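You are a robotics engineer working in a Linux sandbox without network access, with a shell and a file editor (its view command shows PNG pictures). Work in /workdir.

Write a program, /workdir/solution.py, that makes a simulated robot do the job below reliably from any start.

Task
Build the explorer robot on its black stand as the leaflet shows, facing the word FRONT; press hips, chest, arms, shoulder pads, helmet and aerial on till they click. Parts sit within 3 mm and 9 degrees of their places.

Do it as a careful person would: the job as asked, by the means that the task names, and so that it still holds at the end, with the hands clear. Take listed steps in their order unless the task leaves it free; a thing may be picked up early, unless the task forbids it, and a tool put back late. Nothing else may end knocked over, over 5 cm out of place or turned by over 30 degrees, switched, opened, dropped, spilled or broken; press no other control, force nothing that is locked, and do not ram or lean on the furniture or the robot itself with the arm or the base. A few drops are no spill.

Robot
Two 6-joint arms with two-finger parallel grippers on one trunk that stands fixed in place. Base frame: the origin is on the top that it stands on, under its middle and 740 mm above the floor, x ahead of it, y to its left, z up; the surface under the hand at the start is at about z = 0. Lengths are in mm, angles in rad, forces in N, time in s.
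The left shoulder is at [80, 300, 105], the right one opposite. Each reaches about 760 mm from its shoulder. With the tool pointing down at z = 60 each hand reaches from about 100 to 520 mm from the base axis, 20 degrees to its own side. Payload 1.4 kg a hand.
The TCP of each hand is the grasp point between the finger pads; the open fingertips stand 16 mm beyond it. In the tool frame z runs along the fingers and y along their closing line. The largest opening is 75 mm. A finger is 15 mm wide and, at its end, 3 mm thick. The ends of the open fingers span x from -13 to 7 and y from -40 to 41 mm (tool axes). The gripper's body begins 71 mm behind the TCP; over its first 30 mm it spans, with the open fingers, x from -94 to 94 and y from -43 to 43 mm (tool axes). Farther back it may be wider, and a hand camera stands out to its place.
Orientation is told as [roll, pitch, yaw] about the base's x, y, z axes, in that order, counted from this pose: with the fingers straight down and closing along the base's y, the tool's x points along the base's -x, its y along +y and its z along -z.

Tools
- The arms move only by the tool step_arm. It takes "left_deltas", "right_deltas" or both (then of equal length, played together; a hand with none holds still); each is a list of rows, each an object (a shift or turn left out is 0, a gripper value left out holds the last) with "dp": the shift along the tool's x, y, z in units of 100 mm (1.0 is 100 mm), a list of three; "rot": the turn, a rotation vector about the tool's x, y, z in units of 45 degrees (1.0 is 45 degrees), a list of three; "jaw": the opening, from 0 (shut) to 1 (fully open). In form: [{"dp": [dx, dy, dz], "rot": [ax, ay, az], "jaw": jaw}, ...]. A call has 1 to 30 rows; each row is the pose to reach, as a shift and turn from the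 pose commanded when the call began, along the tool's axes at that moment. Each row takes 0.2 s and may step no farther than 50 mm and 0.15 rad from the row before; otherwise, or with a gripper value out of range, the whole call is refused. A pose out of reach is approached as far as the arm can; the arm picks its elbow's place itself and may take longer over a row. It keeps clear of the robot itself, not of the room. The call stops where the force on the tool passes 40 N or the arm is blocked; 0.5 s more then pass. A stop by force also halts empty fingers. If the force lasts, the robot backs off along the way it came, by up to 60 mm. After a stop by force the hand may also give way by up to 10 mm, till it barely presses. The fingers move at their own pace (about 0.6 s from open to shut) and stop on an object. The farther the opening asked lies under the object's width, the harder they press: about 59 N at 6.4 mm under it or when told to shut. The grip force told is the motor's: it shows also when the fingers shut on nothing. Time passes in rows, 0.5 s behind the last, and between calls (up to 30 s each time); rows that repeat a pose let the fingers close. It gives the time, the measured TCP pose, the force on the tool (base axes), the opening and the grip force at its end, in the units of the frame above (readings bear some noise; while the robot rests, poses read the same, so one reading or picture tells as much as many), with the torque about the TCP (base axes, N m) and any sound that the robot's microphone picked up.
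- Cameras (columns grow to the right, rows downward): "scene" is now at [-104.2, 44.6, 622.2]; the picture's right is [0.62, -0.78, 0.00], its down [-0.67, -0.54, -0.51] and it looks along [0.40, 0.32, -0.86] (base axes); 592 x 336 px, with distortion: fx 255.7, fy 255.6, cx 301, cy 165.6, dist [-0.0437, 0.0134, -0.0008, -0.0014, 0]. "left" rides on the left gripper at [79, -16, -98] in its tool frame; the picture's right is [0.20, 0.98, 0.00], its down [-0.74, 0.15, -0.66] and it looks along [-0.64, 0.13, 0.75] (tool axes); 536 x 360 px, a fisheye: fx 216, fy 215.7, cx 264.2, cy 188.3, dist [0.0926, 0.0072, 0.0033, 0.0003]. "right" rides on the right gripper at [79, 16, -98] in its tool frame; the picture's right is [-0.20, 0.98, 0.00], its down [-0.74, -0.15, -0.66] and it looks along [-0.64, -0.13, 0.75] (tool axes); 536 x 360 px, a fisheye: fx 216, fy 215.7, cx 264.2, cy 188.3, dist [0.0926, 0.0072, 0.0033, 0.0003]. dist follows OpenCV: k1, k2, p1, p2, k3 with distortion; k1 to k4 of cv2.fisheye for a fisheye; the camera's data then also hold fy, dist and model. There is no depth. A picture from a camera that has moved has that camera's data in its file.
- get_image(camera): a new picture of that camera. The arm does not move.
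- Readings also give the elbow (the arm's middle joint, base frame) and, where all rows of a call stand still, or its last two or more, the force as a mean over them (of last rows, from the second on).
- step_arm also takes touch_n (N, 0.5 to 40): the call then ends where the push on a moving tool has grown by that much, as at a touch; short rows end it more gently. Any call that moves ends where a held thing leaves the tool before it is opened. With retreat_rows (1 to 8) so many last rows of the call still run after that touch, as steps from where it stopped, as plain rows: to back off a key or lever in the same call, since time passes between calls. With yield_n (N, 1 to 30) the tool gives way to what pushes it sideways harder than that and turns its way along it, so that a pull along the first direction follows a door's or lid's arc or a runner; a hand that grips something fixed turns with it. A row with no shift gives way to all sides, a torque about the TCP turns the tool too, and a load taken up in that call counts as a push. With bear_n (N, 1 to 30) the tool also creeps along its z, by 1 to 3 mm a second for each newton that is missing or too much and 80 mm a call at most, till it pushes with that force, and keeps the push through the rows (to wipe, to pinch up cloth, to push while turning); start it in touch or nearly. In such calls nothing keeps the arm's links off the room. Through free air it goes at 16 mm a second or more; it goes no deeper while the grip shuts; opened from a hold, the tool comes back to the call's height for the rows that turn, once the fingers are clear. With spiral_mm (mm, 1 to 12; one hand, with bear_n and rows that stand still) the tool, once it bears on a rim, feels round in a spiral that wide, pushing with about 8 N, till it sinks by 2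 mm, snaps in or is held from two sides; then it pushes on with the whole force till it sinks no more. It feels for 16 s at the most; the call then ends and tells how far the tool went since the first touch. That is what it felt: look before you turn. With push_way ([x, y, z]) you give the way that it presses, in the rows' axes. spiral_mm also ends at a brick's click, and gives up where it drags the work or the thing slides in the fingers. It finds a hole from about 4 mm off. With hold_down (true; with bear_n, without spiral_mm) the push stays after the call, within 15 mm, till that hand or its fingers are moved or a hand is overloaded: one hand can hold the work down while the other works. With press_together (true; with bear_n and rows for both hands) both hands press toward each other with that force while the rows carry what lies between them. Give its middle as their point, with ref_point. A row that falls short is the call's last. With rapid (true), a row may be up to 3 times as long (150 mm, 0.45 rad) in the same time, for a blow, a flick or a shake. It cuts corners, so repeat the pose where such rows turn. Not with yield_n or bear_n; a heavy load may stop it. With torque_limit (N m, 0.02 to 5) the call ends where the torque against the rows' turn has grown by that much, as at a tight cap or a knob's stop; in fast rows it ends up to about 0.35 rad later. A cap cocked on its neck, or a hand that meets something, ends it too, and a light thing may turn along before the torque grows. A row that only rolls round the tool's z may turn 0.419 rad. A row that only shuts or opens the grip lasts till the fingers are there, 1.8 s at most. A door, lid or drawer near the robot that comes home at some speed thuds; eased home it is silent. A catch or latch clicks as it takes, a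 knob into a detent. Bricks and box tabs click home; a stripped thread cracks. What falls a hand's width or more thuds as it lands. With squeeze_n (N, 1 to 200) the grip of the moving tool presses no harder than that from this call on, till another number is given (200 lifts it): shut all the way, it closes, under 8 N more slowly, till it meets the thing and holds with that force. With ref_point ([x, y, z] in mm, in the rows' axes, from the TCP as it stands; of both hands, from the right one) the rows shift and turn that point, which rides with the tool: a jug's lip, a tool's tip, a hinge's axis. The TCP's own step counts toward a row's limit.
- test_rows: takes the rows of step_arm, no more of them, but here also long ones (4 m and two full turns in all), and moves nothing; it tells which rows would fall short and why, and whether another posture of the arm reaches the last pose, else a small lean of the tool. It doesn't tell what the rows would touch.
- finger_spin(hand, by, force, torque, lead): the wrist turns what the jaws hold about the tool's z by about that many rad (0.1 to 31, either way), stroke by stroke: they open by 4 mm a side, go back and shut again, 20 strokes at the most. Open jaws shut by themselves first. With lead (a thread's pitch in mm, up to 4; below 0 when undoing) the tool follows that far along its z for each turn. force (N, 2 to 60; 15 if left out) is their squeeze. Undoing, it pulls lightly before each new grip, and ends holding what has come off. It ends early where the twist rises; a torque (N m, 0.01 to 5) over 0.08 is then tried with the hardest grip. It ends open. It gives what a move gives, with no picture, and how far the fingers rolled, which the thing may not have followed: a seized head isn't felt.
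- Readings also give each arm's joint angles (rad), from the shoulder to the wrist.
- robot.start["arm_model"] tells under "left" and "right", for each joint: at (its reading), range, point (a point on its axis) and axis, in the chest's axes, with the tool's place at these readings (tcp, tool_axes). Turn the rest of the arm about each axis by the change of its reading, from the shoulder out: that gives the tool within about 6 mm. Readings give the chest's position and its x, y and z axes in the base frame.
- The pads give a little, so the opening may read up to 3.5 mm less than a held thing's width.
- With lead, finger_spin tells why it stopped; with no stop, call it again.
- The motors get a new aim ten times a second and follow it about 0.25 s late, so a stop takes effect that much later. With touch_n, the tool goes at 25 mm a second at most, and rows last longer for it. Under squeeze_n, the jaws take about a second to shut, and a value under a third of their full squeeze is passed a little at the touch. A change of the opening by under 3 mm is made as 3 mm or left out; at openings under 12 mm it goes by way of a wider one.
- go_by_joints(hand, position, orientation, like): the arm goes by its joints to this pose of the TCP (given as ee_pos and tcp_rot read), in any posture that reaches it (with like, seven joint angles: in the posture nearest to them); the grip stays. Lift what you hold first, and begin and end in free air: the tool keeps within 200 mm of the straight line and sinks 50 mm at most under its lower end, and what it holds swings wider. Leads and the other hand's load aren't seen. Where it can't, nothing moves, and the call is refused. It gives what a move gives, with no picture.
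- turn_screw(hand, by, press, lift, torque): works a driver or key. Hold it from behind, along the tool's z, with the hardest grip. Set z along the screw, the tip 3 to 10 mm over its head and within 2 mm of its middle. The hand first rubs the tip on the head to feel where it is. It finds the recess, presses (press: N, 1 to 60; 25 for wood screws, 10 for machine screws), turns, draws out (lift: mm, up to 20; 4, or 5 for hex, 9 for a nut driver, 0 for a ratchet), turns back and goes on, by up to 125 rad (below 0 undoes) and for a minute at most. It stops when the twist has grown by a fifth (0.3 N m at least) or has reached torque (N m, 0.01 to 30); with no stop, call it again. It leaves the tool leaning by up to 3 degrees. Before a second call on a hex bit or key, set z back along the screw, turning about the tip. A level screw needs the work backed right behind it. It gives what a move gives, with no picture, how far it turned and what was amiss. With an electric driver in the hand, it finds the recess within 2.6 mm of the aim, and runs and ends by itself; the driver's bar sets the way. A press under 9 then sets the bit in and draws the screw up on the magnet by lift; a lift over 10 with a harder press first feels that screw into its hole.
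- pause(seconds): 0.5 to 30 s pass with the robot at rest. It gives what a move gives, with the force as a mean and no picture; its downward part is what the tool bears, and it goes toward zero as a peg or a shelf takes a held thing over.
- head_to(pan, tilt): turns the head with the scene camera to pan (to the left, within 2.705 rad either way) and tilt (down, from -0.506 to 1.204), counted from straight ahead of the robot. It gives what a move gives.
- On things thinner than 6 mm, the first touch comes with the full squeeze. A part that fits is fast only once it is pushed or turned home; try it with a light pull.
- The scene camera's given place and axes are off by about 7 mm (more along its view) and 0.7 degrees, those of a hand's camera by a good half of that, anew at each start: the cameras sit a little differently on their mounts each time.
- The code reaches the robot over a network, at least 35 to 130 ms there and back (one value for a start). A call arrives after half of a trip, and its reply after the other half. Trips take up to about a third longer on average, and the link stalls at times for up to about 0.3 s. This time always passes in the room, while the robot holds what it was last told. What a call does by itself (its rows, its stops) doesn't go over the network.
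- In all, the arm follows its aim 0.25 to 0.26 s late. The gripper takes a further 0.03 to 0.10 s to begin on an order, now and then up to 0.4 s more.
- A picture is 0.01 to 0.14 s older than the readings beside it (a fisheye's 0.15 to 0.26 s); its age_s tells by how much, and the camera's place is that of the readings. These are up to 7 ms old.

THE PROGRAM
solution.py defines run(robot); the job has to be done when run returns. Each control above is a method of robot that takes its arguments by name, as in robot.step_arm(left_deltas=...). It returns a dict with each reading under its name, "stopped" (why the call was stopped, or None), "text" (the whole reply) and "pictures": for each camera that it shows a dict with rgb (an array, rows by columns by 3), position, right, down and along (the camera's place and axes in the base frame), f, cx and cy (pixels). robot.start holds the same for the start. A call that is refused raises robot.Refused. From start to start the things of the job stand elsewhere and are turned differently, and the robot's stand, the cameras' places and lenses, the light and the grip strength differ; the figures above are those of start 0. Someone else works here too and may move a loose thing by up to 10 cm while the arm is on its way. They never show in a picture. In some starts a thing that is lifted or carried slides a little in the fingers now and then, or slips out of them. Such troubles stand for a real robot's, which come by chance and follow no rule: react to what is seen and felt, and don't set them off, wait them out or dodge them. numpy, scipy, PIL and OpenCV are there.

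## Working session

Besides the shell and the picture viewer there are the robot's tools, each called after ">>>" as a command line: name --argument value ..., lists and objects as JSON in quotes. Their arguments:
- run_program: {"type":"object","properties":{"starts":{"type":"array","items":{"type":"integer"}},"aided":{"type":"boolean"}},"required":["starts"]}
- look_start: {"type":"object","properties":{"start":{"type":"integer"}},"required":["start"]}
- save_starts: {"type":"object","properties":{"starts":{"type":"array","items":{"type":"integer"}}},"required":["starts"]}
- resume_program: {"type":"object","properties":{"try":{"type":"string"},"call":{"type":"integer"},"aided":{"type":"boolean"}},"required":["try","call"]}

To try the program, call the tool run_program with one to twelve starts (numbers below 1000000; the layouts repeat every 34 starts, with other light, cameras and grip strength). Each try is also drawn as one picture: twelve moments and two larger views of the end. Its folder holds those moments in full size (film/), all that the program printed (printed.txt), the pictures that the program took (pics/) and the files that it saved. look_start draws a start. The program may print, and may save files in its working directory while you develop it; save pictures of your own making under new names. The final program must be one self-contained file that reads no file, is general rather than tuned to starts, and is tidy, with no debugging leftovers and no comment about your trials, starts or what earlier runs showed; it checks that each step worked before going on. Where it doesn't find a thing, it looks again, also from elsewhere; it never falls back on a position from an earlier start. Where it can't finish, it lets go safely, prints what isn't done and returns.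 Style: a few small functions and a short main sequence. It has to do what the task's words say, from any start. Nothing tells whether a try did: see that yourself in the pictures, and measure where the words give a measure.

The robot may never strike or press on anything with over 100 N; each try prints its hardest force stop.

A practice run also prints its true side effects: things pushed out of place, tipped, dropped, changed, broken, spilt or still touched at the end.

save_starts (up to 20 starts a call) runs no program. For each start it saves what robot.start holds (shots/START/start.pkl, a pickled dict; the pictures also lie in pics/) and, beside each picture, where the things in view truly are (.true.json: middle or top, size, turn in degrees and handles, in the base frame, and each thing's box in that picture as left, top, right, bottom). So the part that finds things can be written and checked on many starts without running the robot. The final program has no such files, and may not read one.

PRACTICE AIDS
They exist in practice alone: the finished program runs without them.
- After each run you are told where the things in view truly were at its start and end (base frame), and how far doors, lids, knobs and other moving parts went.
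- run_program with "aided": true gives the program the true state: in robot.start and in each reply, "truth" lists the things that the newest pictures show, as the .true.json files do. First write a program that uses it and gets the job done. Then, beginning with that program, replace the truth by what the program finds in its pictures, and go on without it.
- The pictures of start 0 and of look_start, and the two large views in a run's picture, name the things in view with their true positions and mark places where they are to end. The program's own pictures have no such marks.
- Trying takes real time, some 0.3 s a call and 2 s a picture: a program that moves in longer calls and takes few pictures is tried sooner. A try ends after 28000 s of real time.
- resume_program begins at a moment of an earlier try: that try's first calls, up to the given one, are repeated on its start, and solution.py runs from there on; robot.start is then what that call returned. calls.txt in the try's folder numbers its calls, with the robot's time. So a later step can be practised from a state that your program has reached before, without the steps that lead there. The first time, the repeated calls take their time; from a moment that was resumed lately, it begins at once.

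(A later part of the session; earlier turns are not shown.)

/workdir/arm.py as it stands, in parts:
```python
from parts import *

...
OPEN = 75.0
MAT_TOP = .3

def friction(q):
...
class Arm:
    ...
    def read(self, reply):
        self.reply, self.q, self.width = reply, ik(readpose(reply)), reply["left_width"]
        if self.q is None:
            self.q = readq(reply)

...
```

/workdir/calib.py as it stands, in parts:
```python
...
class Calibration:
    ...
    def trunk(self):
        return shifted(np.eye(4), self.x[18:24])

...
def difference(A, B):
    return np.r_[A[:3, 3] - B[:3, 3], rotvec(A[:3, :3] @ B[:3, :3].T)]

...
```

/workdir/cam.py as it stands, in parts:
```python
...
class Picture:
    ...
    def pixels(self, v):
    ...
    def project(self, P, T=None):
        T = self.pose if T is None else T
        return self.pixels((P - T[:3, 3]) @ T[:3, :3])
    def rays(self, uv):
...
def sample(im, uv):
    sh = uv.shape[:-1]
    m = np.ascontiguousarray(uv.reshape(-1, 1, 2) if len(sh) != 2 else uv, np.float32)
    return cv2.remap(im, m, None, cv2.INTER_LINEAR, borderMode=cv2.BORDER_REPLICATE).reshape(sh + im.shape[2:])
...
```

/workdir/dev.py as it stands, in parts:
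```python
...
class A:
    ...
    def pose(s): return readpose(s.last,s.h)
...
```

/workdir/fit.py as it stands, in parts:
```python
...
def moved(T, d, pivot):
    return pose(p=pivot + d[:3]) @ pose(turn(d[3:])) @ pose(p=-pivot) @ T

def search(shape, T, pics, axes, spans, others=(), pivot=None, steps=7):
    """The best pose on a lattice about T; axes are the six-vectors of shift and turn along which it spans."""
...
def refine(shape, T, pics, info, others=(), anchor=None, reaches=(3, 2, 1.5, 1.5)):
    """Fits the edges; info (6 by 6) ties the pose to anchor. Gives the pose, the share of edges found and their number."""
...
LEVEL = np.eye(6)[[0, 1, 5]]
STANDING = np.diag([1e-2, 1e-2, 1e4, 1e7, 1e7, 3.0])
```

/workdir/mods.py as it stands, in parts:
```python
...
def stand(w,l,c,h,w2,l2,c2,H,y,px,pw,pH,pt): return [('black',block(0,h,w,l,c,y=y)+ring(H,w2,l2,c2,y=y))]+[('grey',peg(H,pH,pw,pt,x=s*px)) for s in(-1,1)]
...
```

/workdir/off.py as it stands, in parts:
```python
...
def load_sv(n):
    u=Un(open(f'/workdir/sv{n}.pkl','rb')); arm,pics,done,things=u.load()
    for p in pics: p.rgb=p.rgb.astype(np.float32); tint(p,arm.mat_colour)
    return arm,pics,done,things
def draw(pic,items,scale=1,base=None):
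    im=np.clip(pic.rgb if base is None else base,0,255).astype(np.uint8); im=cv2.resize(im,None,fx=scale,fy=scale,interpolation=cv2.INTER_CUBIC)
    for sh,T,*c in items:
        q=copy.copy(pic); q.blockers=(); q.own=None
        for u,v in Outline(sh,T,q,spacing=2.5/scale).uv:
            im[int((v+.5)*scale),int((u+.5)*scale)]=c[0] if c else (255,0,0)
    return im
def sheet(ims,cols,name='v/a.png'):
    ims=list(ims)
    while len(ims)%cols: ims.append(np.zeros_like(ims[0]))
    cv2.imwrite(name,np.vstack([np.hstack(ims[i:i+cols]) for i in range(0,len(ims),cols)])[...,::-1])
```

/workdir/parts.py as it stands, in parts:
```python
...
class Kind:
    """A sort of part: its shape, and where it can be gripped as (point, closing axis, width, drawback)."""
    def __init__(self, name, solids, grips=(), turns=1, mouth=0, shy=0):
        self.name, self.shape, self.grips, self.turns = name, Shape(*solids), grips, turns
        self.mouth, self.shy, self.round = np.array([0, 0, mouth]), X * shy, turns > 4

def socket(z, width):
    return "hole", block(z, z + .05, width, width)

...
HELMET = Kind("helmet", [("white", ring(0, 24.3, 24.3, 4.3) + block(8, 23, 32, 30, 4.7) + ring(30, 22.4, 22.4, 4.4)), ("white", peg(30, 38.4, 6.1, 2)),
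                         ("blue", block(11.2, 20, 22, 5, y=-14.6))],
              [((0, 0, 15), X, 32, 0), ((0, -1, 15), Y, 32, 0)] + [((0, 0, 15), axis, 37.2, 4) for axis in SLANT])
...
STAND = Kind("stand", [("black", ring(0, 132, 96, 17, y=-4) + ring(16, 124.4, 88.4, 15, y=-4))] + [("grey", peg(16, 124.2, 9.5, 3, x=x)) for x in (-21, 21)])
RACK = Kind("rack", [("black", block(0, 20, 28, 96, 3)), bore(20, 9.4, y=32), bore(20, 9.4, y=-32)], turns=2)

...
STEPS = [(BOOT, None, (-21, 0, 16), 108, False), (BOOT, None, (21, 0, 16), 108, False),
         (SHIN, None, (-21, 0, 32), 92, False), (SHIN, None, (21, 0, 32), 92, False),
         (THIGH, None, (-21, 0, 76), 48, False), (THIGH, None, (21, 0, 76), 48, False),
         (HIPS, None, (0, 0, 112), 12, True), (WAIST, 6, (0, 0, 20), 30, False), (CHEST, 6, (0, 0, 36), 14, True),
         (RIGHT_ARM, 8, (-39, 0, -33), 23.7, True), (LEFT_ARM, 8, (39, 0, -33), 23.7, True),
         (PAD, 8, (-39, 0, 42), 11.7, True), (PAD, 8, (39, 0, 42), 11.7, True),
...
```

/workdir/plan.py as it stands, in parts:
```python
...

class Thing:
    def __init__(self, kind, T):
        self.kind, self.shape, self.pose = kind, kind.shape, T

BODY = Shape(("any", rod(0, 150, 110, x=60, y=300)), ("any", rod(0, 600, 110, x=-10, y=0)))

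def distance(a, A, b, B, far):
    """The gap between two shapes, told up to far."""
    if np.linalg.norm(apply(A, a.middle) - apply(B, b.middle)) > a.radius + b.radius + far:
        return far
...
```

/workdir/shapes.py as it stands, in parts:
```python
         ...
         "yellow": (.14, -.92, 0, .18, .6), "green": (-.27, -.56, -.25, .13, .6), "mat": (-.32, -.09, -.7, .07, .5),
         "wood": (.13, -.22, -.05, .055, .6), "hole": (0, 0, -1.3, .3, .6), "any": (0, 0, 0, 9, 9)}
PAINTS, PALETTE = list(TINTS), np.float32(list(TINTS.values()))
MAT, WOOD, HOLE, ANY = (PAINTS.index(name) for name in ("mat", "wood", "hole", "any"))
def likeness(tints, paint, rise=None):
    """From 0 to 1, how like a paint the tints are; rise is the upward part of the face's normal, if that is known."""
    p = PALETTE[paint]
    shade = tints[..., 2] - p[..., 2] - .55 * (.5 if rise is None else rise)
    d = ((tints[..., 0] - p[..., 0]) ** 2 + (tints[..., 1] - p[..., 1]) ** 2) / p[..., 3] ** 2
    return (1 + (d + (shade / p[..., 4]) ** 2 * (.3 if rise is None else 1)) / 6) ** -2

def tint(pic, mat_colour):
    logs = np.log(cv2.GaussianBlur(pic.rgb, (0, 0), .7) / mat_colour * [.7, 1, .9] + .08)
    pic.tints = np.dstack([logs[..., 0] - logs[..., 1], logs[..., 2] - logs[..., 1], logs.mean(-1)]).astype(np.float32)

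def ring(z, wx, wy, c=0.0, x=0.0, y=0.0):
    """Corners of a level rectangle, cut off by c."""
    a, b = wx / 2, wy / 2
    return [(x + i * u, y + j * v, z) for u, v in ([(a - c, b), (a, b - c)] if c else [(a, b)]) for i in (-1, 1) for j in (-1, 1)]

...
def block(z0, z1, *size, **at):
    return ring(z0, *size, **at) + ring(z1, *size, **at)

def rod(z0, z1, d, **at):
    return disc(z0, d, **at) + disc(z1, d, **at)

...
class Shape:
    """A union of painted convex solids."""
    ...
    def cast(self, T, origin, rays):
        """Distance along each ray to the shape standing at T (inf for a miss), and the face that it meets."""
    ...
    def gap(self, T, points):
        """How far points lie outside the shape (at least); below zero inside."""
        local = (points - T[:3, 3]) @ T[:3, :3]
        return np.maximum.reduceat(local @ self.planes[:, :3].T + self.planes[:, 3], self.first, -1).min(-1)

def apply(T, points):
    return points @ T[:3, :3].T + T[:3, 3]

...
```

View /workdir/v/a.png

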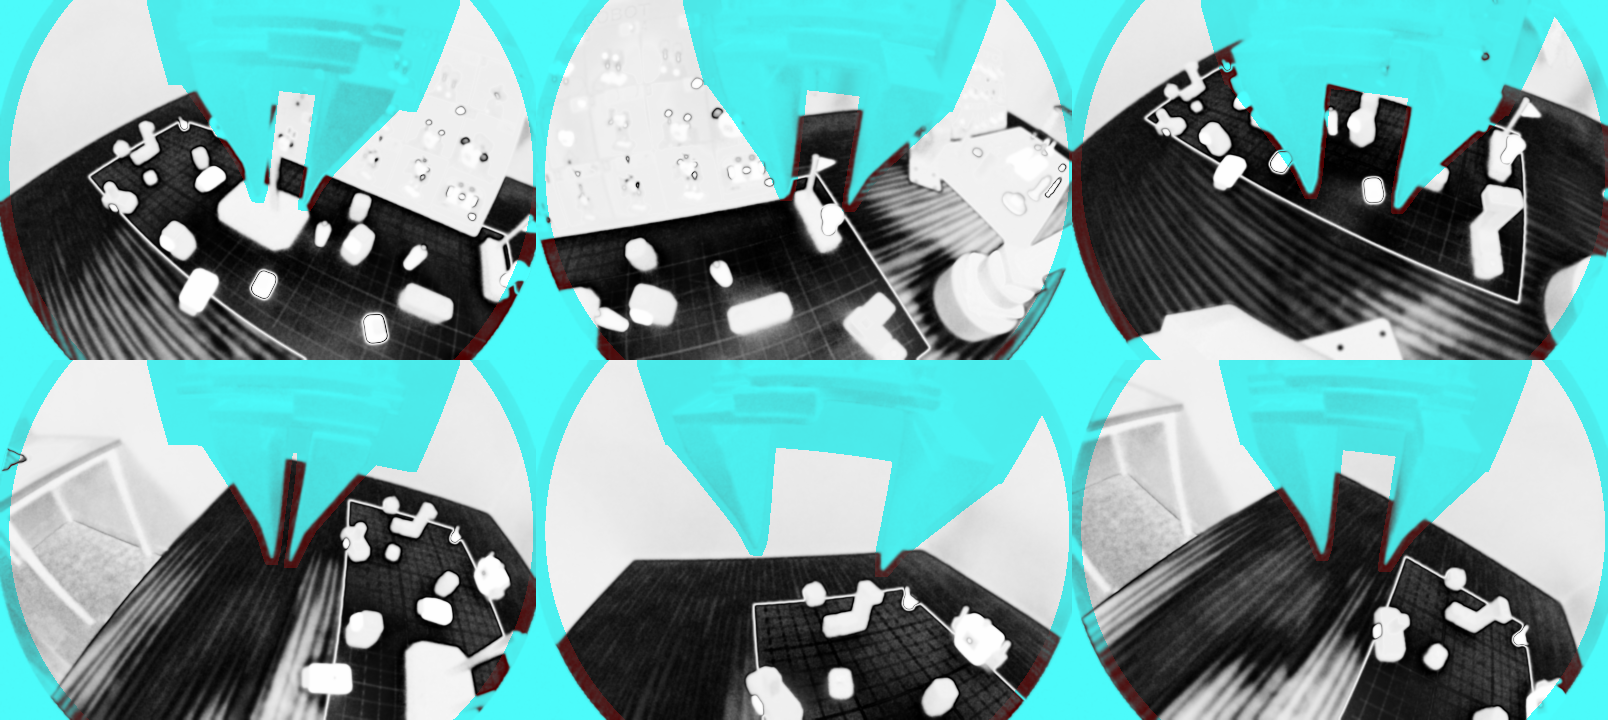

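View /workdir/v/b.png

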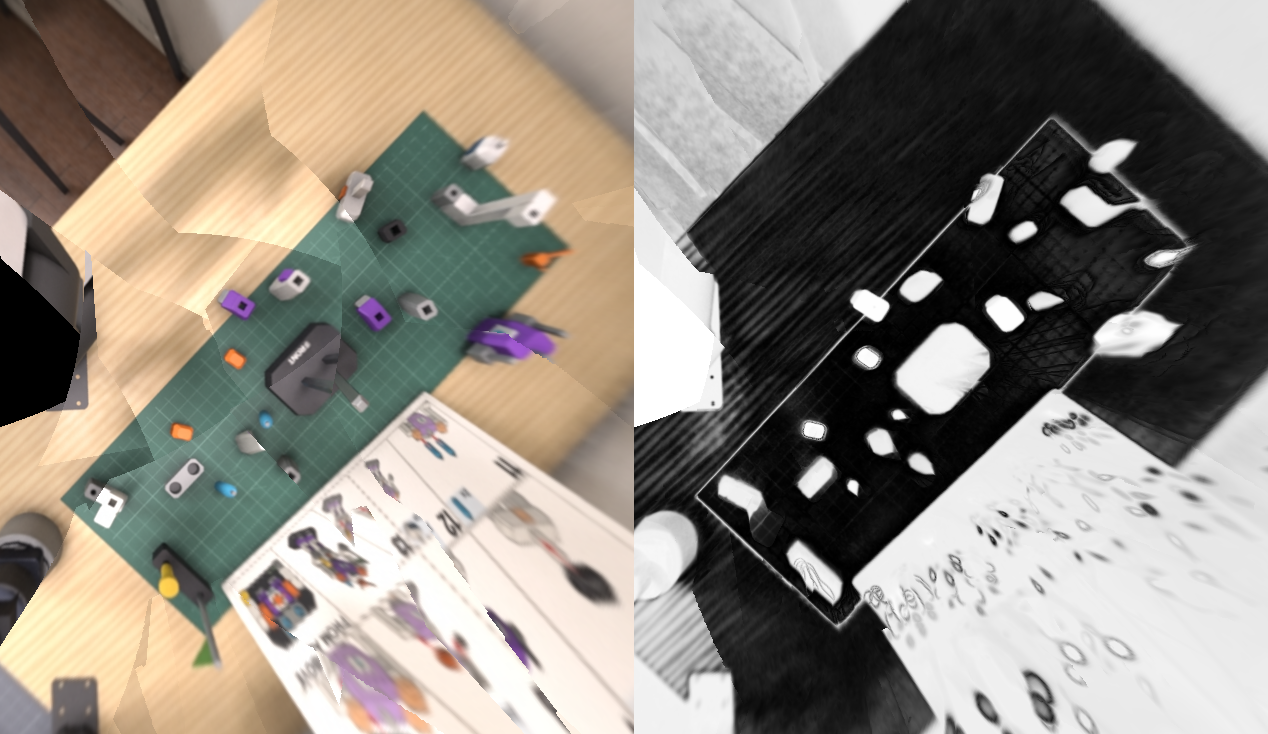

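```bash
cd /workdir && python - <<'EOF'
s=open('shapes.py').read()
old=s[s.index("    pic.tints = np.dstack"):s.index("def ring")]
s=s.replace(old,'''    red, blue = logs[..., 0] - logs[..., 1], logs[..., 2] - logs[..., 1]
    red = np.where(pic.rgb[..., 0] > 245, np.maximum(red, np.minimum(-.6 * blue, .13)), red)
    pic.tints = np.dstack([red, blue, logs.mean(-1)]).astype(np.float32)

''')
open('shapes.py','w').write(s)
s=open('parts.py').read()
s=s.replace('''RACK = Kind(''','''LEAFLET = Kind("leaflet", [("white", [(x, y, z) for x in (-210, 210) for y, z in ((-96, 0), (96, 0), (50, 265), (45, 265))])])
RACK = Kind(''')
s=s.replace('''def socket(''','''class Thing:
    def __init__(self, kind, T):
        self.kind, self.shape, self.pose = kind, kind.shape, T

    @property
    def middle(self):
        return apply(self.pose, self.shape.middle)

def socket(''',1)
open('parts.py','w').write(s)
s=open('plan.py').read()
s=s.replace('''class Thing:
    def __init__(self, kind, T):
        self.kind, self.shape, self.pose = kind, kind.shape, T

BODY = Shape(("any", rod(0, 150, 110, x=60, y=300)), ("any", rod(0, 600, 110, x=-10, y=0)))
''','')
open('plan.py','w').write(s)
s=open('shapes.py').read()
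s+='''BODY = Shape(("any", rod(0, 150, 110, x=60, y=300)), ("any", block(0, 4, 76, 216, x=50, y=300)), ("any", rod(0, 600, 120, x=-12, y=-8)))
'''
open('shapes.py','w').write(s)
s=open('devrun.py').read()
import re
s=re.sub(r"LEAF=Kind.*\n","LEAF=LEAFLET\n",s)
open('devrun.py','w').write(s)
s=open('arm.py').read()
s=s.replace("from parts import *","from scene import *").replace("MAT_TOP = .3\n","")
open('arm.py','w').write(s)
EOF
cat > scene.py <<'EOF'
from parts import *

MAT_TOP = .3

def pixels_over(pic, shape, T, most=np.inf):
    """The pixels (about most of them at the most) that a shape covers: place, distance, face, and the area that each stands for."""
    corners = pic.project(apply(T, shape.dots))
    low, high = np.maximum(corners.min(0), 0), np.minimum(corners.max(0), np.array(pic.rgb.shape[1::-1]) - 1)
    step = max(1, np.sqrt(np.maximum(high - low, 0).prod() / most))
    uv = np.stack(np.meshgrid(*[np.arange(np.ceil(a), b, step) for a, b in zip(low, high)]), -1).reshape(-1, 2)
    reach, face = shape.cast(T, pic.pose[:3, 3], pic.rays(uv) @ pic.pose[:3, :3].T)
    hit = reach < np.inf
    return uv[hit], reach[hit], face[hit], step ** 2

class View:
    """A picture with what is known in it: for each pixel how far off the known thing is, and how well it or the table explains the tint."""

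    def __init__(self, pic, known):
        self.pic = pic
        self.explained = np.maximum(likeness(pic.tints, MAT, 1), likeness(pic.tints, WOOD, 1))
        y, x = np.indices(self.explained.shape)
        self.depth = np.where(np.hypot(x - pic.centre[0], y - pic.centre[1]) > 1.2 * pic.focal[0], 0, 1e4).astype(np.float32)
        self.depth[[0, -1]] = self.depth[:, [0, -1]] = 0
        for shape, T in [*pic.blockers, *known]:
            self.cover(shape, T)

    def cover(self, shape, T):
        uv, reach, face, _ = pixels_over(self.pic, shape, T)
        x, y = uv.astype(int).T
        front = reach < self.depth[y, x]
        x, y, face = x[front], y[front], face[front]
        self.explained[y, x] = likeness(self.pic.tints[y, x], shape.paint[face], shape.planes[face, :3] @ T[2, :3])
        depth = np.full_like(self.depth, 1e4)
        depth[y, x] = reach[front]
        self.depth = np.minimum(self.depth, cv2.erode(depth, np.ones((5, 5), np.uint8)))

    def index(self, uv):
        return tuple(np.clip(np.rint(uv[..., k]).astype(int), 0, self.depth.shape[1 - k] - 1) for k in (1, 0))

    def sees(self, points):
        """Whether nothing known hides the points, and their pixels."""
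        at = self.index(self.pic.project(points))
        return self.depth[at] > np.linalg.norm(points - self.pic.pose[:3, 3], axis=-1), at

    def gain(self, shape, T, shifts=np.zeros((1, 3)), most=300):
        """For each shift of a shape: how many pixels' worth it explains that nothing else does, and how many of its pixels show."""
        uv, reach, face, area = pixels_over(self.pic, shape, T, most)
        middle = apply(T, shape.middle)
        at = self.index(uv + (self.pic.project(middle + shifts) - self.pic.project(middle))[:, None])
        shown = (self.depth[at] > reach) * area
        like = likeness(self.pic.tints[at], shape.paint[face], shape.planes[face, :3] @ T[2, :3])
        return np.array([(shown * (like - self.explained[at])).sum(1), shown.sum(1)])

def slid(shape, T, views, span, steps=6, most=300):
    """The level shift of T, within span, that explains the views best: gain and pose."""
    shifts = np.array([(x, y, 0) for x in range(-steps, steps + 1) for y in range(-steps, steps + 1)]) * span / steps
    gain = sum(view.gain(shape, T, shifts, most)[0] for view in views)
    return gain.max(), pose(p=shifts[gain.argmax()]) @ T

def spun(T, angle, pivot):
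    return moved(T, np.r_[0, 0, 0, 0, 0, angle], pivot)

def match(kinds, place, views, known, span=22, rests=lambda kind: [np.eye(4)]):
    """The thing of one of these kinds that best explains the views about a place, with the share of its pixels and of its edges that agree."""
    rough = []
    for kind in kinds:
        for rest in rests(kind):
            foot = apply(rest, kind.shape.dots)
            foot = foot[foot[:, 2] < 10].mean(0) * [1, 1, 0]
            for yaw in np.arange(0, 360 / (kind.turns if rest[2, 2] > .99 else 1), 20):
                T = pose(rz(np.radians(yaw)), [*place[:2], MAT_TOP]) @ pose(p=-foot) @ rest
                rough.append((*slid(kind.shape, T, views[:4], span, 5, 200), kind))
    fine = []
    for _, T, kind in sorted(rough, key=lambda r: -r[0])[:5]:
        shape, pics = kind.shape, [view.pic for view in views]
        T = max([slid(shape, spun(T, a, apply(T, shape.middle)), views, span / 4, 3) for a in (-.13, 0, .13)], key=lambda r: r[0])[1]
        others = in_the_way(known, shape, T, pics)
        T, share, _ = refine(shape, search(shape, T, pics, LEVEL, (4, 4, .2), others, steps=4), pics, STANDING, others)
        gain, area = sum(view.gain(shape, T, most=1500)[:, 0] for view in views)
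        fine.append((gain * (share + .2), len(fine), Thing(kind, T), gain / (area + 1), share))
    return max(fine)[2:] if fine else (None, 0, 0)

def in_the_way(known, shape, T, pics):
    """Those of the known shapes that may hide this one in the pictures."""
    way = np.vstack([np.linspace(pic.pose[:3, 3], apply(T, shape.middle), 20) for pic in pics])
    return [(other, U) for other, U in known if other is not BODY and other.gap(U, way).min() < shape.radius]

class Scene:
    """Finds things in a set of posed pictures, one after the other, at the spots where no picture shows the table."""
    CELL = 3.0

    def __init__(self, pics, known):
        self.known = list(known)
        self.views = [View(pic, known) for pic in pics]
        x, y = np.meshgrid(np.arange(0, 860, self.CELL), np.arange(-260, 860, self.CELL))
        self.cells = np.dstack([x, y, np.full_like(x, 6)])
        self.untried = (np.hypot(x - 60, y - 300) < 800) * 1.0

    def add(self, thing):
        self.known.append((thing.shape, thing.pose))
        for view in self.views:
            view.cover(thing.shape, thing.pose)
        return thing

    def spots(self, size, count):
        """The middles of unexplained patches of about this size, the clearest first."""
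        filled = None
        for _ in range(count):
            if filled is None or len(self.known) > known:
                known, sights = len(self.known), [(view, *view.sees(self.cells)) for view in self.views]
                filled = np.min([np.where(shown, 1 - view.explained[at], 2) for view, shown, at in sights], 0)
                filled = np.where(filled > 1, 0, filled)
                clear = cv2.GaussianBlur(filled, (0, 0), size / 4 / self.CELL) - 1.5 * cv2.GaussianBlur(filled, (0, 0), (size + 25) / self.CELL)
            place = self.cells.reshape(-1, 3)[(clear * self.untried).argmax()]
            if (clear * self.untried).max() < .15:
                return
            yield place
            if len(self.known) == known:
                self.untried *= np.linalg.norm(self.cells - place, axis=-1) > 25

    def views_of(self, place):
        around = place + np.array([[0, 0, 0], [12, 0, 10], [-12, 0, 10], [0, 12, 10], [0, -12, 10]])
        worth = [view.sees(around)[0].mean() ** 2 / np.linalg.norm(view.pic.pose[:3, 3] - place) for view in self.views]
        return [self.views[k] for k in np.argsort(worth)[:-7:-1] if worth[k] > 0]

    def find(self, kinds, size=22, tries=60, **how):
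        """Looks for one thing for each kind in the list; gives those that it finds."""
        missing, found = list(kinds), []
        for place in self.spots(size, tries):
            views = self.views_of(place)
            tints = np.array([view.pic.tints[view.sees(place + [[0, 0, 0], [0, 0, 8]])[1]] for view in views]).reshape(-1, 3)
            likely = [kind for kind in dict.fromkeys(missing) if likeness(tints[:, None], np.unique(kind.shape.paint[kind.shape.paint != HOLE])).max(1).mean() > .2]
            thing, agree, share = match(likely, place, views, self.known, size, **how)
            if DEBUG: print('   ', place[:2], len(views), len(likely), thing and thing.kind.name, round(agree, 2), round(share, 2))
            if agree > .3 and share > .1:
                missing.remove(thing.kind); found.append(self.add(thing))
            if not missing:
                break
        return found
DEBUG = False
EOF
cat > t25.py <<'EOF'
from off import *
import scene
scene.DEBUG='-v' in sys.argv
def report(found,things):
    out=[]
    for f in found:
        c=[t for t in things if t.kind is f.kind]
        if not c: out.append(f'{f.kind.name}: no truth'); continue
        t=min(c,key=lambda t:np.linalg.norm(t.middle-f.middle)); d=difference(f.pose,t.pose); per=2*np.pi/f.kind.turns
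        y=np.degrees((d[5]+per/2)%per-per/2); e=np.linalg.norm(f.middle-t.middle)
        if e>2 or (abs(y)>4 and not f.kind.round): out.append('%s off %.1f yaw %.0f'%(f.kind.name,e,y))
    return out
for n in [int(a) for a in sys.argv[1:] if a!='-v']:
    arm,pics,done,things=load_sv(n); t=time.time()
    sc=Scene([pics[k] for k in done],[(BODY,arm.cal.trunk())])
    found=sc.find([STAND],size=80,tries=5)
    st=found[0]
    views=sc.views
    g,T=max([slid(LEAFLET.shape,st.pose@pose(p=(0,210,0))@pose(rz(a)),views,120,10,600) for a in (-.14,0,.14)],key=lambda r:r[0])
    g,T=max([slid(LEAFLET.shape,T@pose(rz(a)),views,20,5,1500) for a in (-.1,-.05,0,.05,.1)],key=lambda r:r[0])
    T,share,_=refine(LEAFLET.shape,search(LEAFLET.shape,T,pics,LEVEL,(15,15,.05),sc.known[1:]),pics,STANDING,sc.known[1:])
    found.append(sc.add(Thing(LEAFLET,T))); t1=time.time()
    found+=sc.find([s[0] for s in STEPS[:18]]+[RACK])
    print(n,len(found),'t %.1f %.1f'%(t1-t,time.time()-t1),'leaf share %.2f'%share,(inv(st.pose)@T)[:2,3],report(found,things))
EOF
python t20.py 0 1 2 3 4 5 6 7 >/dev/null; python t25.py -v 4
```

```text
    [  60. -260.] 1 1 stand 0.47 0.1
    [291. 349.] 6 3 boot 0.73 0.32
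    [300. 265.] 6 3 shoulder pad 0.73 0.36
    [219. 157.] 6 3 shoulder pad 0.7 0.35
    [318. 136.] 6 12 shin 0.68 0.38
    [231.  91.] 6 12 backpack 0.74 0.35
    [384. 379.] 6 11 shin 0.73 0.36
    [  87. -221.] 1 10 thigh 0.26 0.15
    [468. 484.] 6 10 hips 0.72 0.32
    [534. 454.] 6 9 waist 0.56 0.33
    [504. 340.] 6 2 boot 0.74 0.3
    [561. 349.] 6 7 thigh 0.69 0.32
    [93. 67.] 3 7 left arm 0.7 0.28
    [195. -29.] 6 6 rack 0.51 0.28
    [279.  70.] 6 2 tank 0.7 0.32
    [678. 577.] 6 5 helmet 0.65 0.23
    [747. 415.] 6 1 aerial 0.53 0.24
    [618. 499.] 6 4 right arm 0.7 0.31
    [378. 106.] 6 3 thigh 0.65 0.34
    [744. 304.] 6 1 chest 0.11 0.04
    [657. 295.] 6 1 chest 0.57 0.23
    [432. 304.] 6 1 tank 0.04 0.02
    [  63. -212.] 1 1 tank -0.31 0.03
    [357. 232.] 6 1 tank 0.03 0.03
    [720. 490.] 4 1 tank 0.0 0.0
    [345. 178.] 6 1 tank 0.66 0.3
4 21 t 4.5 21.1 leaf share 0.03 [37.81 24.53] ['stand off 700.9 yaw 83', 'leaflet off 552.7 yaw 103', 'helmet off 1.5 yaw -83']
```

```bash
cd /workdir && python - <<'EOF'
s=open('scene.py').read()
s=s.replace("filled = np.where(filled > 1, 0, filled)","filled = np.where(sum(shown for _, shown, _ in sights) > (len(sights) > 3), filled, 0)")
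s=s.replace("np.arange(-260, 860, self.CELL)","np.arange(-210, 860, self.CELL)")
s=s.replace("agree > .3 and share > .1:","agree > .35 and share > .12:")
open('scene.py','w').write(s)
EOF
(python t25.py 0 1 2 3 > /tmp/a.txt &  python t25.py 4 5 6 7 > /tmp/b.txt; wait); cat /tmp/a.txt /tmp/b.txt
```

```text
0 21 t 11.1 24.8 leaf share 0.26 [-26.47 230.68] ['leaflet off 5.1 yaw -0', 'helmet off 1.2 yaw -86']
1 21 t 10.9 28.6 leaf share 0.07 [ 11.02 275.68] ['leaflet off 28.2 yaw 7', 'helmet off 1.6 yaw -88']
2 21 t 10.2 30.7 leaf share 0.09 [-38.63 272.65] ['leaflet off 34.7 yaw 9', 'right arm off 926.9 yaw -137']
3 21 t 8.5 27.3 leaf share 0.22 [  3.85 233.15] ['leaflet off 4.2 yaw 0']
4 21 t 11.1 28.9 leaf share 0.21 [ 82.49 230.51] ['leaflet off 41.3 yaw -0', 'helmet off 1.4 yaw -83']
5 20 t 11.1 29.6 leaf share 0.17 [ 25.48 225.6 ] ['leaflet off 34.6 yaw -0', 'left arm off 430.7 yaw 97', 'right arm off 620.6 yaw -27', 'helmet off 733.0 yaw 118', 'shoulder pad off 92.9 yaw 60']
6 21 t 10.1 20.3 leaf share 0.15 [-16.46 261.59] ['leaflet: no truth', 'helmet off 2.0 yaw -180']
7 21 t 8.8 30.7 leaf share 0.09 [-21.04 256.6 ] ['leaflet off 24.6 yaw 6']
```

```bash
cd /workdir && (python t25.py -v 2 > /tmp/a.txt &  python t25.py -v 5 > /tmp/b.txt; wait); paste /tmp/a.txt /tmp/b.txt | cut -c1-150
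cat > t26.py <<'EOF'
from off import *
ims=[]
for n in range(8):
    arm,pics,done,things=load_sv(n)
    t=next(t for t in things if t.kind is HELMET)
    for k in (8,9,10):
        p=pics[k]; u,v=np.clip(p.project(t.middle).astype(int),22,[513,337])
        ims.append(cv2.resize(p.rgb[v-20:v+20,u-20:u+20].astype(np.uint8),None,fx=5,fy=5,interpolation=cv2.INTER_CUBIC)[::-1,::-1])
sheet(ims,6)
EOF
python t26.py
```

```text
    [420. 237.] 6 1 stand 0.63 0.31	    [420. 249.] 5 1 stand 0.61 0.29
    [234. 306.] 5 3 boot 0.72 0.44	    [273. 312.] 4 3 boot 0.7 0.4
    [255. 213.] 5 3 shoulder pad 0.69 0.48	    [207. 186.] 4 3 shoulder pad 0.72 0.45
    [366. 441.] 6 3 boot 0.69 0.33	    [ 492. -210.] 2 12 left arm 0.52 0.13
    [327. 150.] 6 11 shin 0.71 0.5	    [327. 168.] 6 11 shin 0.62 0.45
    [168. 132.] 3 3 shoulder pad 0.78 0.35	    [333. 105.] 6 11 thigh 0.57 0.42
    [384. 342.] 6 11 shin 0.71 0.46	    [225. 105.] 4 11 backpack 0.7 0.57
    [132. 237.] 3 10 left arm 0.58 0.28	    [522. 342.] 6 10 thigh 0.61 0.43
    [543. 369.] 6 9 waist 0.49 0.41	    [486. 411.] 6 3 boot 0.64 0.32
    [540. 288.] 6 8 thigh 0.69 0.41	    [408. 396.] 6 8 shin 0.67 0.45
    [255.  69.] 6 8 backpack 0.72 0.5	    [564. 465.] 6 5 waist 0.49 0.39
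    [357.  75.] 6 7 thigh 0.66 0.48	    [495. 501.] 6 6 hips 0.67 0.4
    [510. 465.] 6 6 hips 0.74 0.43	    [324.  -3.] 4 5 right arm 0.39 0.13
    [  78. -210.] 2 5 right arm 0.43 0.15	    [288.  75.] 6 2 tank 0.71 0.39
    [306.  39.] 4 2 tank 0.74 0.42	    [276. 132.] 6 2 tank 0.73 0.41
    [294.  -3.] 5 2 tank 0.74 0.42	    [114.  45.] 3 3 helmet 0.4 0.06
    [198. -27.] 6 3 rack 0.42 0.34	    [234. -75.] 6 3 rack 0.37 0.27
    [642. 510.] 6 2 helmet 0.62 0.34	    [126.  21.] 3 2 helmet 0.49 0.13
    [579. 171.] 6 1 chest -0.29 0.06	    [129.  24.] 3 1 chest -0.33 0.03
    [561. 147.] 6 1 chest -0.28 0.05	    [627. 525.] 6 1 chest -0.04 0.06
    [582. 564.] 6 1 chest -0.08 0.06	    [654. 519.] 6 1 chest -0.04 0.06
    [627. 360.] 6 1 chest 0.65 0.34	    [624. 381.] 6 1 chest 0.59 0.27
    [765. 408.] 6 1 aerial 0.52 0.32	    [717. 438.] 6 0 None 0 0
2 21 t 11.8 33.1 leaf share 0.09 [-38.63 272.65] ['leaflet off 34.7 yaw 9', 'right arm off 926.9 yaw -137']	    [744. 444.] 6 0 None 0 0
	    [147. 240.] 3 2 shoulder pad 0.73 0.49
	    [21. -6.] 3 0 None 0 0
	    [330.   9.] 4 0 None 0 0
	    [  69. -198.] 2 0 None 0 0
	    [24. 21.] 3 0 None 0 0
	    [687. 525.] 6 0 None 0 0
	    [ 63. 498.] 2 0 None 0 0
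	    [15. 45.] 2 0 None 0 0
	    [603. 534.] 6 0 None 0 0
	    [714. 525.] 6 1 aerial 0.1 0.09
	    [663. 252.] 6 0 None 0 0
	    [453. 858.] 3 0 None 0 0
	    [ 12. -30.] 3 0 None 0 0
	    [771. 444.] 6 0 None 0 0
	    [105.  69.] 2 0 None 0 0
	    [ 420. -147.] 3 0 None 0 0
	    [ 81. 516.] 2 0 None 0 0
	    [456. 414.] 5 0 None 0 0
	    [ 480. -198.] 2 0 None 0 0
	    [636. 501.] 6 0 None 0 0
	    [ 78. 177.] 2 0 None 0 0
	    [ 48. 519.] 2 0 None 0 0
	    [609. 375.] 6 0 None 0 0
	    [435. 840.] 3 0 None 0 0
	    [ 60. 159.] 2 0 None 0 0
	5 20 t 12.8 32.7 leaf share 0.17 [ 25.48 225.6 ] ['leaflet off 34.6 yaw -0', 'left arm off 430.7 yaw 97', 'right arm off 620.6 yaw -27', 'helmet off 
```

View /workdir/v/a.png

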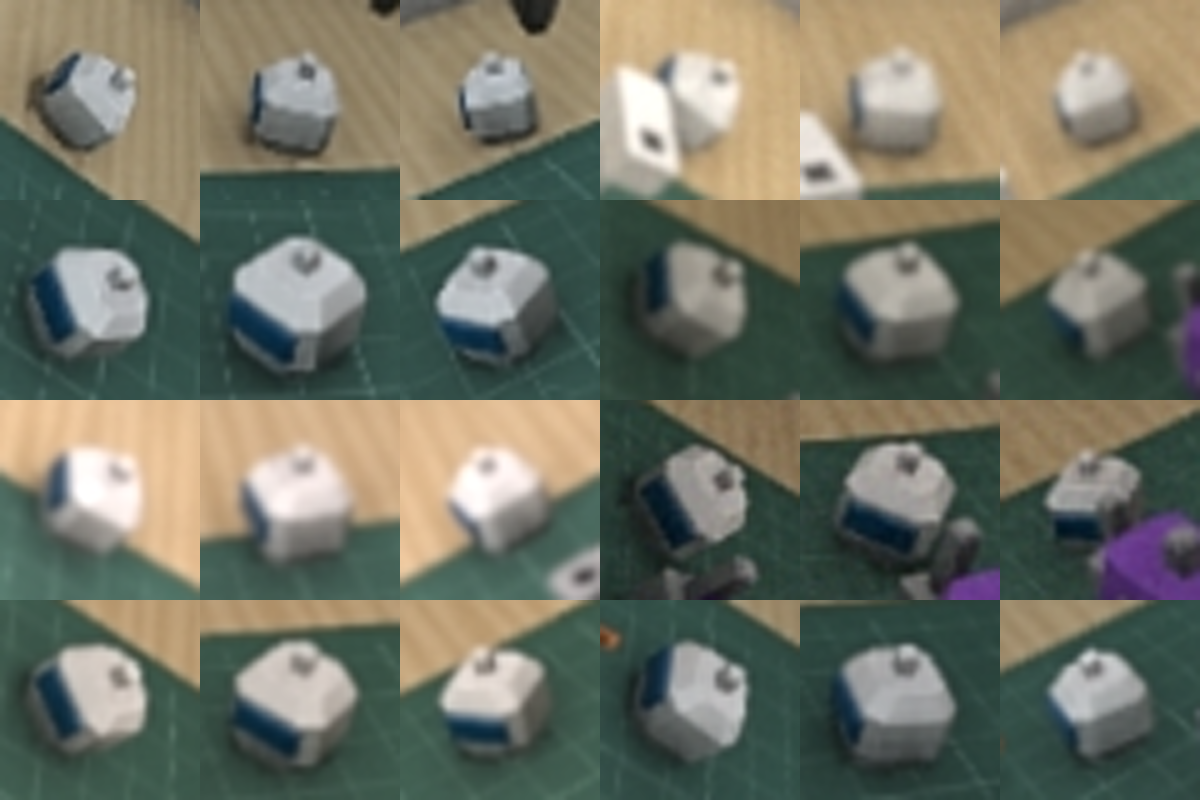

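```bash
cd /workdir && python - <<'EOF'
s=open('shapes.py').read()
s=s.replace('''"hole": (0, 0, -1.3, .3, .6), "any"''','''"visor": (-.5, .2, -.6, .3, .5), "hole": (0, 0, -1.3, .3, .6), "any"''')
open('shapes.py','w').write(s)
s=open('parts.py').read()
s=s.replace('''("blue", block(11.2''','''("visor", block(11.2''')
open('parts.py','w').write(s)
s=open('scene.py').read()
a=s.index("def match("); b=s.index("def in_the_way")
s=s[:a]+'''def match(kinds, place, views, known, span, rests):
    """The thing of one of these kinds that best explains the views about a place, and how well its pixels and edges agree."""
    rough = []
    for kind in kinds:
        for rest in rests(kind):
            foot = apply(rest, kind.shape.dots)
            foot = foot[foot[:, 2] < 10].mean(0) * [1, 1, 0]
            tries = [slid(kind.shape, pose(rz(yaw), [*place[:2], MAT_TOP]) @ pose(p=-foot) @ rest, views[:4], span, 5, 200)
                     for yaw in np.radians(np.arange(0, 360 / (kind.turns if rest[2, 2] > .99 else 1), 18))]
            rough += [(gain, T, kind) for k, (gain, T) in enumerate(tries) if gain >= max(tries[k - 1][0], tries[k + 1 - len(tries)][0])]
    fine = []
    for gain, T, kind in sorted(rough, key=lambda r: -r[0])[:5]:
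        if gain > max(r[0] for r in rough) * .7 > 0:
            thing = Thing(kind, T)
            fine.append((*settle(thing, views, known, span / 4), len(fine), thing))
    return max(fine)[:0:-2] if fine else (None, 0)

def settle(thing, views, known, span):
    """Fits a thing that stands about where it is thought to. Gives its gain, and how well its pixels and edges agree."""
    shape, pics = thing.shape, [view.pic for view in views]
    T = max([slid(shape, spun(thing.pose, a, thing.middle), views, span, 4) for a in (-.14, 0, .14)], key=lambda r: r[0])[1]
    others = in_the_way(known, shape, T, pics)
    thing.pose, share, _ = refine(shape, search(shape, T, pics, LEVEL, (4, 4, .2), others, steps=4), pics, STANDING, others)
    gain, area = sum(view.gain(shape, thing.pose, most=1500)[:, 0] for view in views)
    return gain * (share + .3), gain / (area + 1) * share

'''+s[b:]
a=s.index("    def spots("); b=s.index("    def views_of")
s=s[:a]+'''    def unexplained(self):
        """For each cell, how sure the pictures are that something unknown stands there."""
        sights = [(view, *view.sees(self.cells)) for view in self.views]
        filled = np.min([np.where(shown, 1 - view.explained[at], 1) for view, shown, at in sights], 0)
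        return filled * (sum(shown for _, shown, _ in sights) > (len(sights) > 3))

    def spots(self, size, count):
        """The middles of unexplained patches of about this size, the clearest first."""
        known, untried = None, np.hypot(*(self.cells[..., :2] - [60, 300]).T).T < 800
        for _ in range(count):
            if known != len(self.known):
                known, filled = len(self.known), self.unexplained()
                clear = cv2.GaussianBlur(filled, (0, 0), size / 5 / self.CELL) - 1.5 * cv2.GaussianBlur(filled, (0, 0), (size + 25) / self.CELL)
            if (clear * untried).max() < .15:
                return
            place = self.cells.reshape(-1, 3)[(clear * untried).argmax()]
            yield place
            if known == len(self.known):
                untried &= np.linalg.norm(self.cells - place, axis=-1) > 25

'''+s[b:]
s=s.replace('''        self.untried = (np.hypot(x - 60, y - 300) < 800) * 1.0
''','')
a=s.index("    def find(")
s=s[:a]+'''    def find(self, kinds, size=22, tries=60, rests=lambda kind: [np.eye(4)]):
        """Looks for one thing for each kind in the list; gives those that it finds."""
        missing, found, doubtful = list(kinds), [], []
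        for place in self.spots(size, tries):
            views = self.views_of(place)
            tints = np.vstack([view.pic.tints[view.sees(place + [[0, 0, 0], [0, 0, 8]])[1]] for view in views])[:, None]
            likely = [kind for kind in dict.fromkeys(missing) if likeness(tints, kind.paints).max(1).mean() > .2]
            thing, quality = match(likely, place, views, self.known, size, rests)
            if DEBUG: print('   ', place[:2], len(views), len(likely), thing and thing.kind.name, round(quality, 3))
            if quality > .11:
                missing.remove(thing.kind); found.append(self.add(thing))
            elif quality > .06:
                doubtful.append((thing, views))
            if not missing:
                return found
        for thing, views in doubtful:
            if thing.kind in missing and len(views) > min(2, len(self.views) - 1) and settle(thing, views, self.known, 4)[1] > .07:
                missing.remove(thing.kind); found.append(self.add(thing))
        return found

    def find_leaflet(self, stand):
        """The leaflet stands behind the stand: its foot is the straight edge of a wide unexplained patch."""
        filled = self.unexplained().astype(np.float32)
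        inside = [(x, -84, 0) for x in range(-200, 201, 20)]
        outside = [(x, -108, 0) for x in range(-220, 221, 20)] + [(x, y, 0) for x in (-228, 228) for y in (-92, -86)] * 2
        shifts = np.array([(x, y, 0) for x in range(-200, 201, 6) for y in range(140, 380, 5)])
        best = []
        for turn_by in np.radians(range(-16, 17, 2)):
            at = lambda points: apply(stand.pose, shifts[:, None] + np.array(points) @ rz(turn_by).T)[..., :2]
            level = lambda points: sample(filled, (at(points) - self.cells[0, 0, :2]) / self.CELL).mean(1)
            score = level(inside) - level(outside)
            best.append((score.max(), turn_by, tuple(shifts[score.argmax()])))
        score, turn_by, shift = max(best)
        pics, T = [view.pic for view in self.views], stand.pose @ pose(rz(turn_by), shift)
        for span in (24, 8):
            T = search(LEAFLET.shape, T, pics, np.c_[stand.pose[:3, :2].T, np.zeros((2, 4))].tolist() + [LEVEL[2]], (span, span / 2, span / 600), self.known[1:])
        T, share, _ = refine(LEAFLET.shape, T, pics, STANDING, self.known[1:])
        if DEBUG: print('leaflet', score, share)
        return self.add(Thing(LEAFLET, T)) if score > .5 else None
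DEBUG = False
'''
open('scene.py','w').write(s)
s=open('parts.py').read()
s=s.replace('''turns > 4
''','''turns > 4
        self.paints = np.setdiff1d(self.shape.paint, [HOLE])
''')
open('parts.py','w').write(s)
s=open('t25.py').read()
a=s.index("    views=sc.views"); b=s.index("    found+=sc.find")
s=s[:a]+"    found.append(sc.find_leaflet(st)); T=found[-1].pose; t1=time.time(); share=0\n"+s[b:]
open('t25.py','w').write(s)
EOF
python t20.py 0 1 2 3 4 5 6 7 >/dev/null; (python t25.py -v 0 1 2 3 > /tmp/a.txt &  python t25.py -v 4 5 6 7 > /tmp/b.txt; wait); cat /tmp/a.txt /tmp/b.txt | grep -v '^  '; cat /tmp/a.txt /tmp/b.txt | grep '^  ' | awk '$NF<0.15 && $NF>0.04' | tr -s ' ' | tr '\n' ';'
```

```text
 [420. 270.] 6 1 stand 0.148;Traceback (most recent call last):
  File "/workdir/t25.py", line 18, in <module>
    found.append(sc.find_leaflet(st)); T=found[-1].pose; t1=time.time(); share=0
                 ~~~~~~~~~~~~~~~^^^^
  File "/workdir/scene.py", line 170, in find_leaflet
    T = search(LEAFLET.shape, T, pics, np.c_[stand.pose[:3, :2].T, np.zeros((2, 4))].tolist() + [LEVEL[2]], (span, span / 2, span / 600), self.known[1:])
  File "/workdir/fit.py", line 81, in search
    lattice = np.stack(np.meshgrid(*[np.linspace(-s, s, 2 * steps + 1) for s in spans]), -1).reshape(-1, len(spans)) @ axes
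              ~~~~~~~~~~~~~~~~~~~~~~~~~~~~~~~~~~~~~~~~~~~~~~~~~~~~~~~~~~~~~~~~~~~~~~~~~~~~~~~~~~~~~~~~~~~~~~~~~~~~~~~^~~~~~
ValueError: setting an array element with a sequence. The requested array has an inhomogeneous shape after 1 dimensions. The detected shape was (3,) + inhomogeneous part.
Traceback (most recent call last):
  File "/workdir/t25.py", line 18, in <module>
    found.append(sc.find_leaflet(st)); T=found[-1].pose; t1=time.time(); share=0
                 ~~~~~~~~~~~~~~~^^^^
  File "/workdir/scene.py", line 170, in find_leaflet
    T = search(LEAFLET.shape, T, pics, np.c_[stand.pose[:3, :2].T, np.zeros((2, 4))].tolist() + [LEVEL[2]], (span, span / 2, span / 600), self.known[1:])
  File "/workdir/fit.py", line 81, in search
    lattice = np.stack(np.meshgrid(*[np.linspace(-s, s, 2 * steps + 1) for s in spans]), -1).reshape(-1, len(spans)) @ axes
              ~~~~~~~~~~~~~~~~~~~~~~~~~~~~~~~~~~~~~~~~~~~~~~~~~~~~~~~~~~~~~~~~~~~~~~~~~~~~~~~~~~~~~~~~~~~~~~~~~~~~~~~^~~~~~
ValueError: setting an array element with a sequence. The requested array has an inhomogeneous shape after 1 dimensions. The detected shape was (3,) + inhomogeneous part.
```

```bash
cd /workdir && python - <<'EOF'
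s=open('scene.py').read()
s=s.replace("np.c_[stand.pose[:3, :2].T, np.zeros((2, 4))].tolist() + [LEVEL[2]]","LEVEL @ np.kron(np.eye(2), T[:3, :3].T)")
open('scene.py','w').write(s)
EOF
(python t25.py -v 0 1 2 3 > /tmp/a.txt &  python t25.py -v 4 5 6 7 > /tmp/b.txt; wait); cat /tmp/a.txt /tmp/b.txt | grep -v '^  '; cat /tmp/a.txt /tmp/b.txt | grep '^  ' | awk '$NF<0.15 && $NF>0.04' | tr -s ' ' | tr '\n' ';'
```

```text
leaflet 0.8554696 0.256739279223651
0 21 t 9.9 24.0 leaf share 0.00 [-26.4  230.69] ['leaflet off 5.1 yaw -0']
leaflet 0.8435047 0.1902480940910321
1 21 t 7.2 16.4 leaf share 0.00 [ 24.56 255.48] ['leaflet off 5.1 yaw 0', 'helmet off 0.9 yaw -94']
leaflet 0.8416185 0.23797491859581626
2 21 t 8.4 18.3 leaf share 0.00 [-23.35 246.94] ['leaflet off 4.8 yaw 1']
leaflet 0.8900033 0.21718715441891617
3 21 t 7.1 27.2 leaf share 0.00 [  3.34 233.29] ['leaflet off 4.2 yaw 0']
leaflet 0.8841096 0.2782129254399944
4 21 t 10.6 16.7 leaf share 0.00 [123.92 228.12] ['leaflet off 3.8 yaw -0', 'helmet off 1.5 yaw -83']
leaflet 0.888988 0.22024039780757013
5 21 t 8.1 23.5 leaf share 0.00 [ 59.96 221.14] ['leaflet off 4.6 yaw -0', 'shoulder pad off 92.9 yaw 60']
leaflet 0.8621228 0.23009114134015304
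6 21 t 9.0 23.5 leaf share 0.00 [ 62.01 256.51] ['leaflet: no truth', 'helmet off 1.8 yaw -102']
leaflet 0.8784887 0.24115082366772306
7 21 t 7.4 21.0 leaf share 0.00 [-10.55 238.41] ['leaflet off 4.3 yaw -0']
 [186. -24.] 6 5 rack 0.14; [561. 264.] 6 12 waist 0.146; [732. 450.] 6 2 aerial 0.139; [156. 258.] 3 8 left arm 0.139; [753. 582.] 6 4 helmet 0.137; [198. -15.] 6 3 rack 0.124; [ 78. -210.] 2 9 right arm 0.053; [195. -27.] 6 4 rack 0.143; [405. 252.] 6 1 stand 0.139; [417. 450.] 6 11 waist 0.117; [ 57. 156.] 2 7 left arm 0.135; [210. -21.] 6 4 rack 0.108; [ 102. -210.] 2 4 right arm 0.054; [708. 354.] 6 1 aerial 0.117; [261. -66.] 6 2 rack 0.108; [474. 603.] 6 2 right arm 0.1; [231. -36.] 6 2 rack 0.108; [234. -63.] 6 2 rack 0.108; [450. 594.] 6 2 right arm 0.1; [498. 594.] 6 2 right arm 0.1; [480. 576.] 6 2 right arm 0.1; [420. 270.] 6 1 stand 0.148; [195. -30.] 6 4 rack 0.14; [744. 414.] 6 1 aerial 0.126; [681. 579.] 6 3 helmet 0.148; [654. 294.] 6 1 chest 0.142; [189. -24.] 5 4 rack 0.105; [237. -75.] 6 4 rack 0.104; [228. -51.] 6 1 rack 0.104; [705. 519.] 6 1 aerial 0.096; [729. 528.] 4 1 aerial 0.097; [108. 315.] 2 1 rack 0.058; [696. 495.] 6 3 helmet 0.136; [843. 144.] 2 2 right arm 0.046; [513. 618.] 6 2 right arm 0.14; [195. -15.] 6 5 rack 0.137;
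```

```bash
cd /workdir && cat > t26.py <<'EOF'
from off import *
ims=[]
for n in (1,4,6):
    arm,pics,done,things=load_sv(n)
    t=next(t for t in things if t.kind is HELMET)
    sc=Scene([pics[k] for k in (0,7,8,9,10,11)],[(o.shape,o.pose) for o in things if o is not t])
    views=sc.views_of(t.middle*[1,1,0]+[0,0,6])
    for a in (0,90,180,270):
        h=Thing(HELMET,t.pose@pose(rz(np.radians(a))))
        r=settle(h,views,sc.known,4)
        print(n,a,np.array(r),np.array([v.gain(h.shape,h.pose,most=1500)[0,0] for v in views]),np.degrees(difference(h.pose,t.pose)[5]))
    for k in (8,9,10):
        p=pics[k]; u,v=np.clip(p.project(t.middle).astype(int),22,[513,337])
        ims.append(draw(p,[(t.shape,t.pose)],8)[8*(v-20):8*(v+20),8*(u-20):8*(u+20)][::-1,::-1])
        uv,reach,face,_=pixels_over(p,t.shape,t.pose); m=t.shape.paint[face]==PAINTS.index('visor'); x,y=uv[m].astype(int).T
        print('    ',m.sum(),len(m),np.percentile(p.tints[y,x],[20,50,80],axis=0).T.ravel())
sheet(ims,3)
EOF
python t26.py
```

```text
1 0 [346.58   0.16] [205.   138.05  47.44  71.89 147.53] -0.7765986003100296
1 90 [254.01   0.1 ] [171.1  114.35  36.17  59.09 128.77] 83.61255401190412
1 180 [328.71   0.15] [205.57 133.4   48.22  71.09 145.39] 177.5386855213383
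1 270 [346.01   0.16] [209.55 140.61  47.98  73.04 147.77] -93.59856430851197
     23 295 [-0.01 -0.    0.02 -0.02  0.    0.01  0.23  0.42  0.81]
     19 318 [-0.01  0.01  0.04 -0.08 -0.04  0.   -0.01  0.12  0.24]
     9 246 [ 0.02  0.03  0.05 -0.07 -0.06 -0.02  0.09  0.23  0.4 ]
4 0 [467.24   0.16] [279.65 232.18 209.15 136.69] -1.4259794867982878
4 90 [374.78   0.11] [252.63 199.61 188.28 121.28] 97.12468810117164
4 180 [447.48   0.15] [278.87 225.12 211.83 140.03] -176.7729486747888
4 270 [458.59   0.15] [282.13 226.88 217.25 140.89] -82.95814479988172
     30 355 [-0.22 -0.17 -0.06  0.01  0.1   0.12 -0.23 -0.05  0.11]
     34 412 [-0.16 -0.09 -0.02 -0.03  0.05  0.08 -0.2  -0.05  0.16]
     16 320 [-0.07 -0.05 -0.02 -0.02  0.    0.03  0.04  0.22  0.34]
6 0 [667.33   0.2 ] [308.86 236.55 262.4  128.28 146.09] -0.1578743029156559
6 90 [448.15   0.12] [243.33 187.49 200.66  95.15 108.25] 94.84960451531974
6 180 [527.27   0.15] [251.88 194.62 207.11 101.85 113.54] -179.96467068065814
6 270 [476.71   0.13] [249.52 196.37 205.95 101.6  113.38] -87.8040115658507
     66 406 [-0.72 -0.49 -0.3   0.15  0.22  0.28 -0.78 -0.61 -0.28]
     76 481 [-0.78 -0.51 -0.28  0.14  0.23  0.31 -0.89 -0.66 -0.27]
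     53 372 [-0.73 -0.5  -0.25  0.13  0.21  0.28 -0.75 -0.58 -0.09]
```

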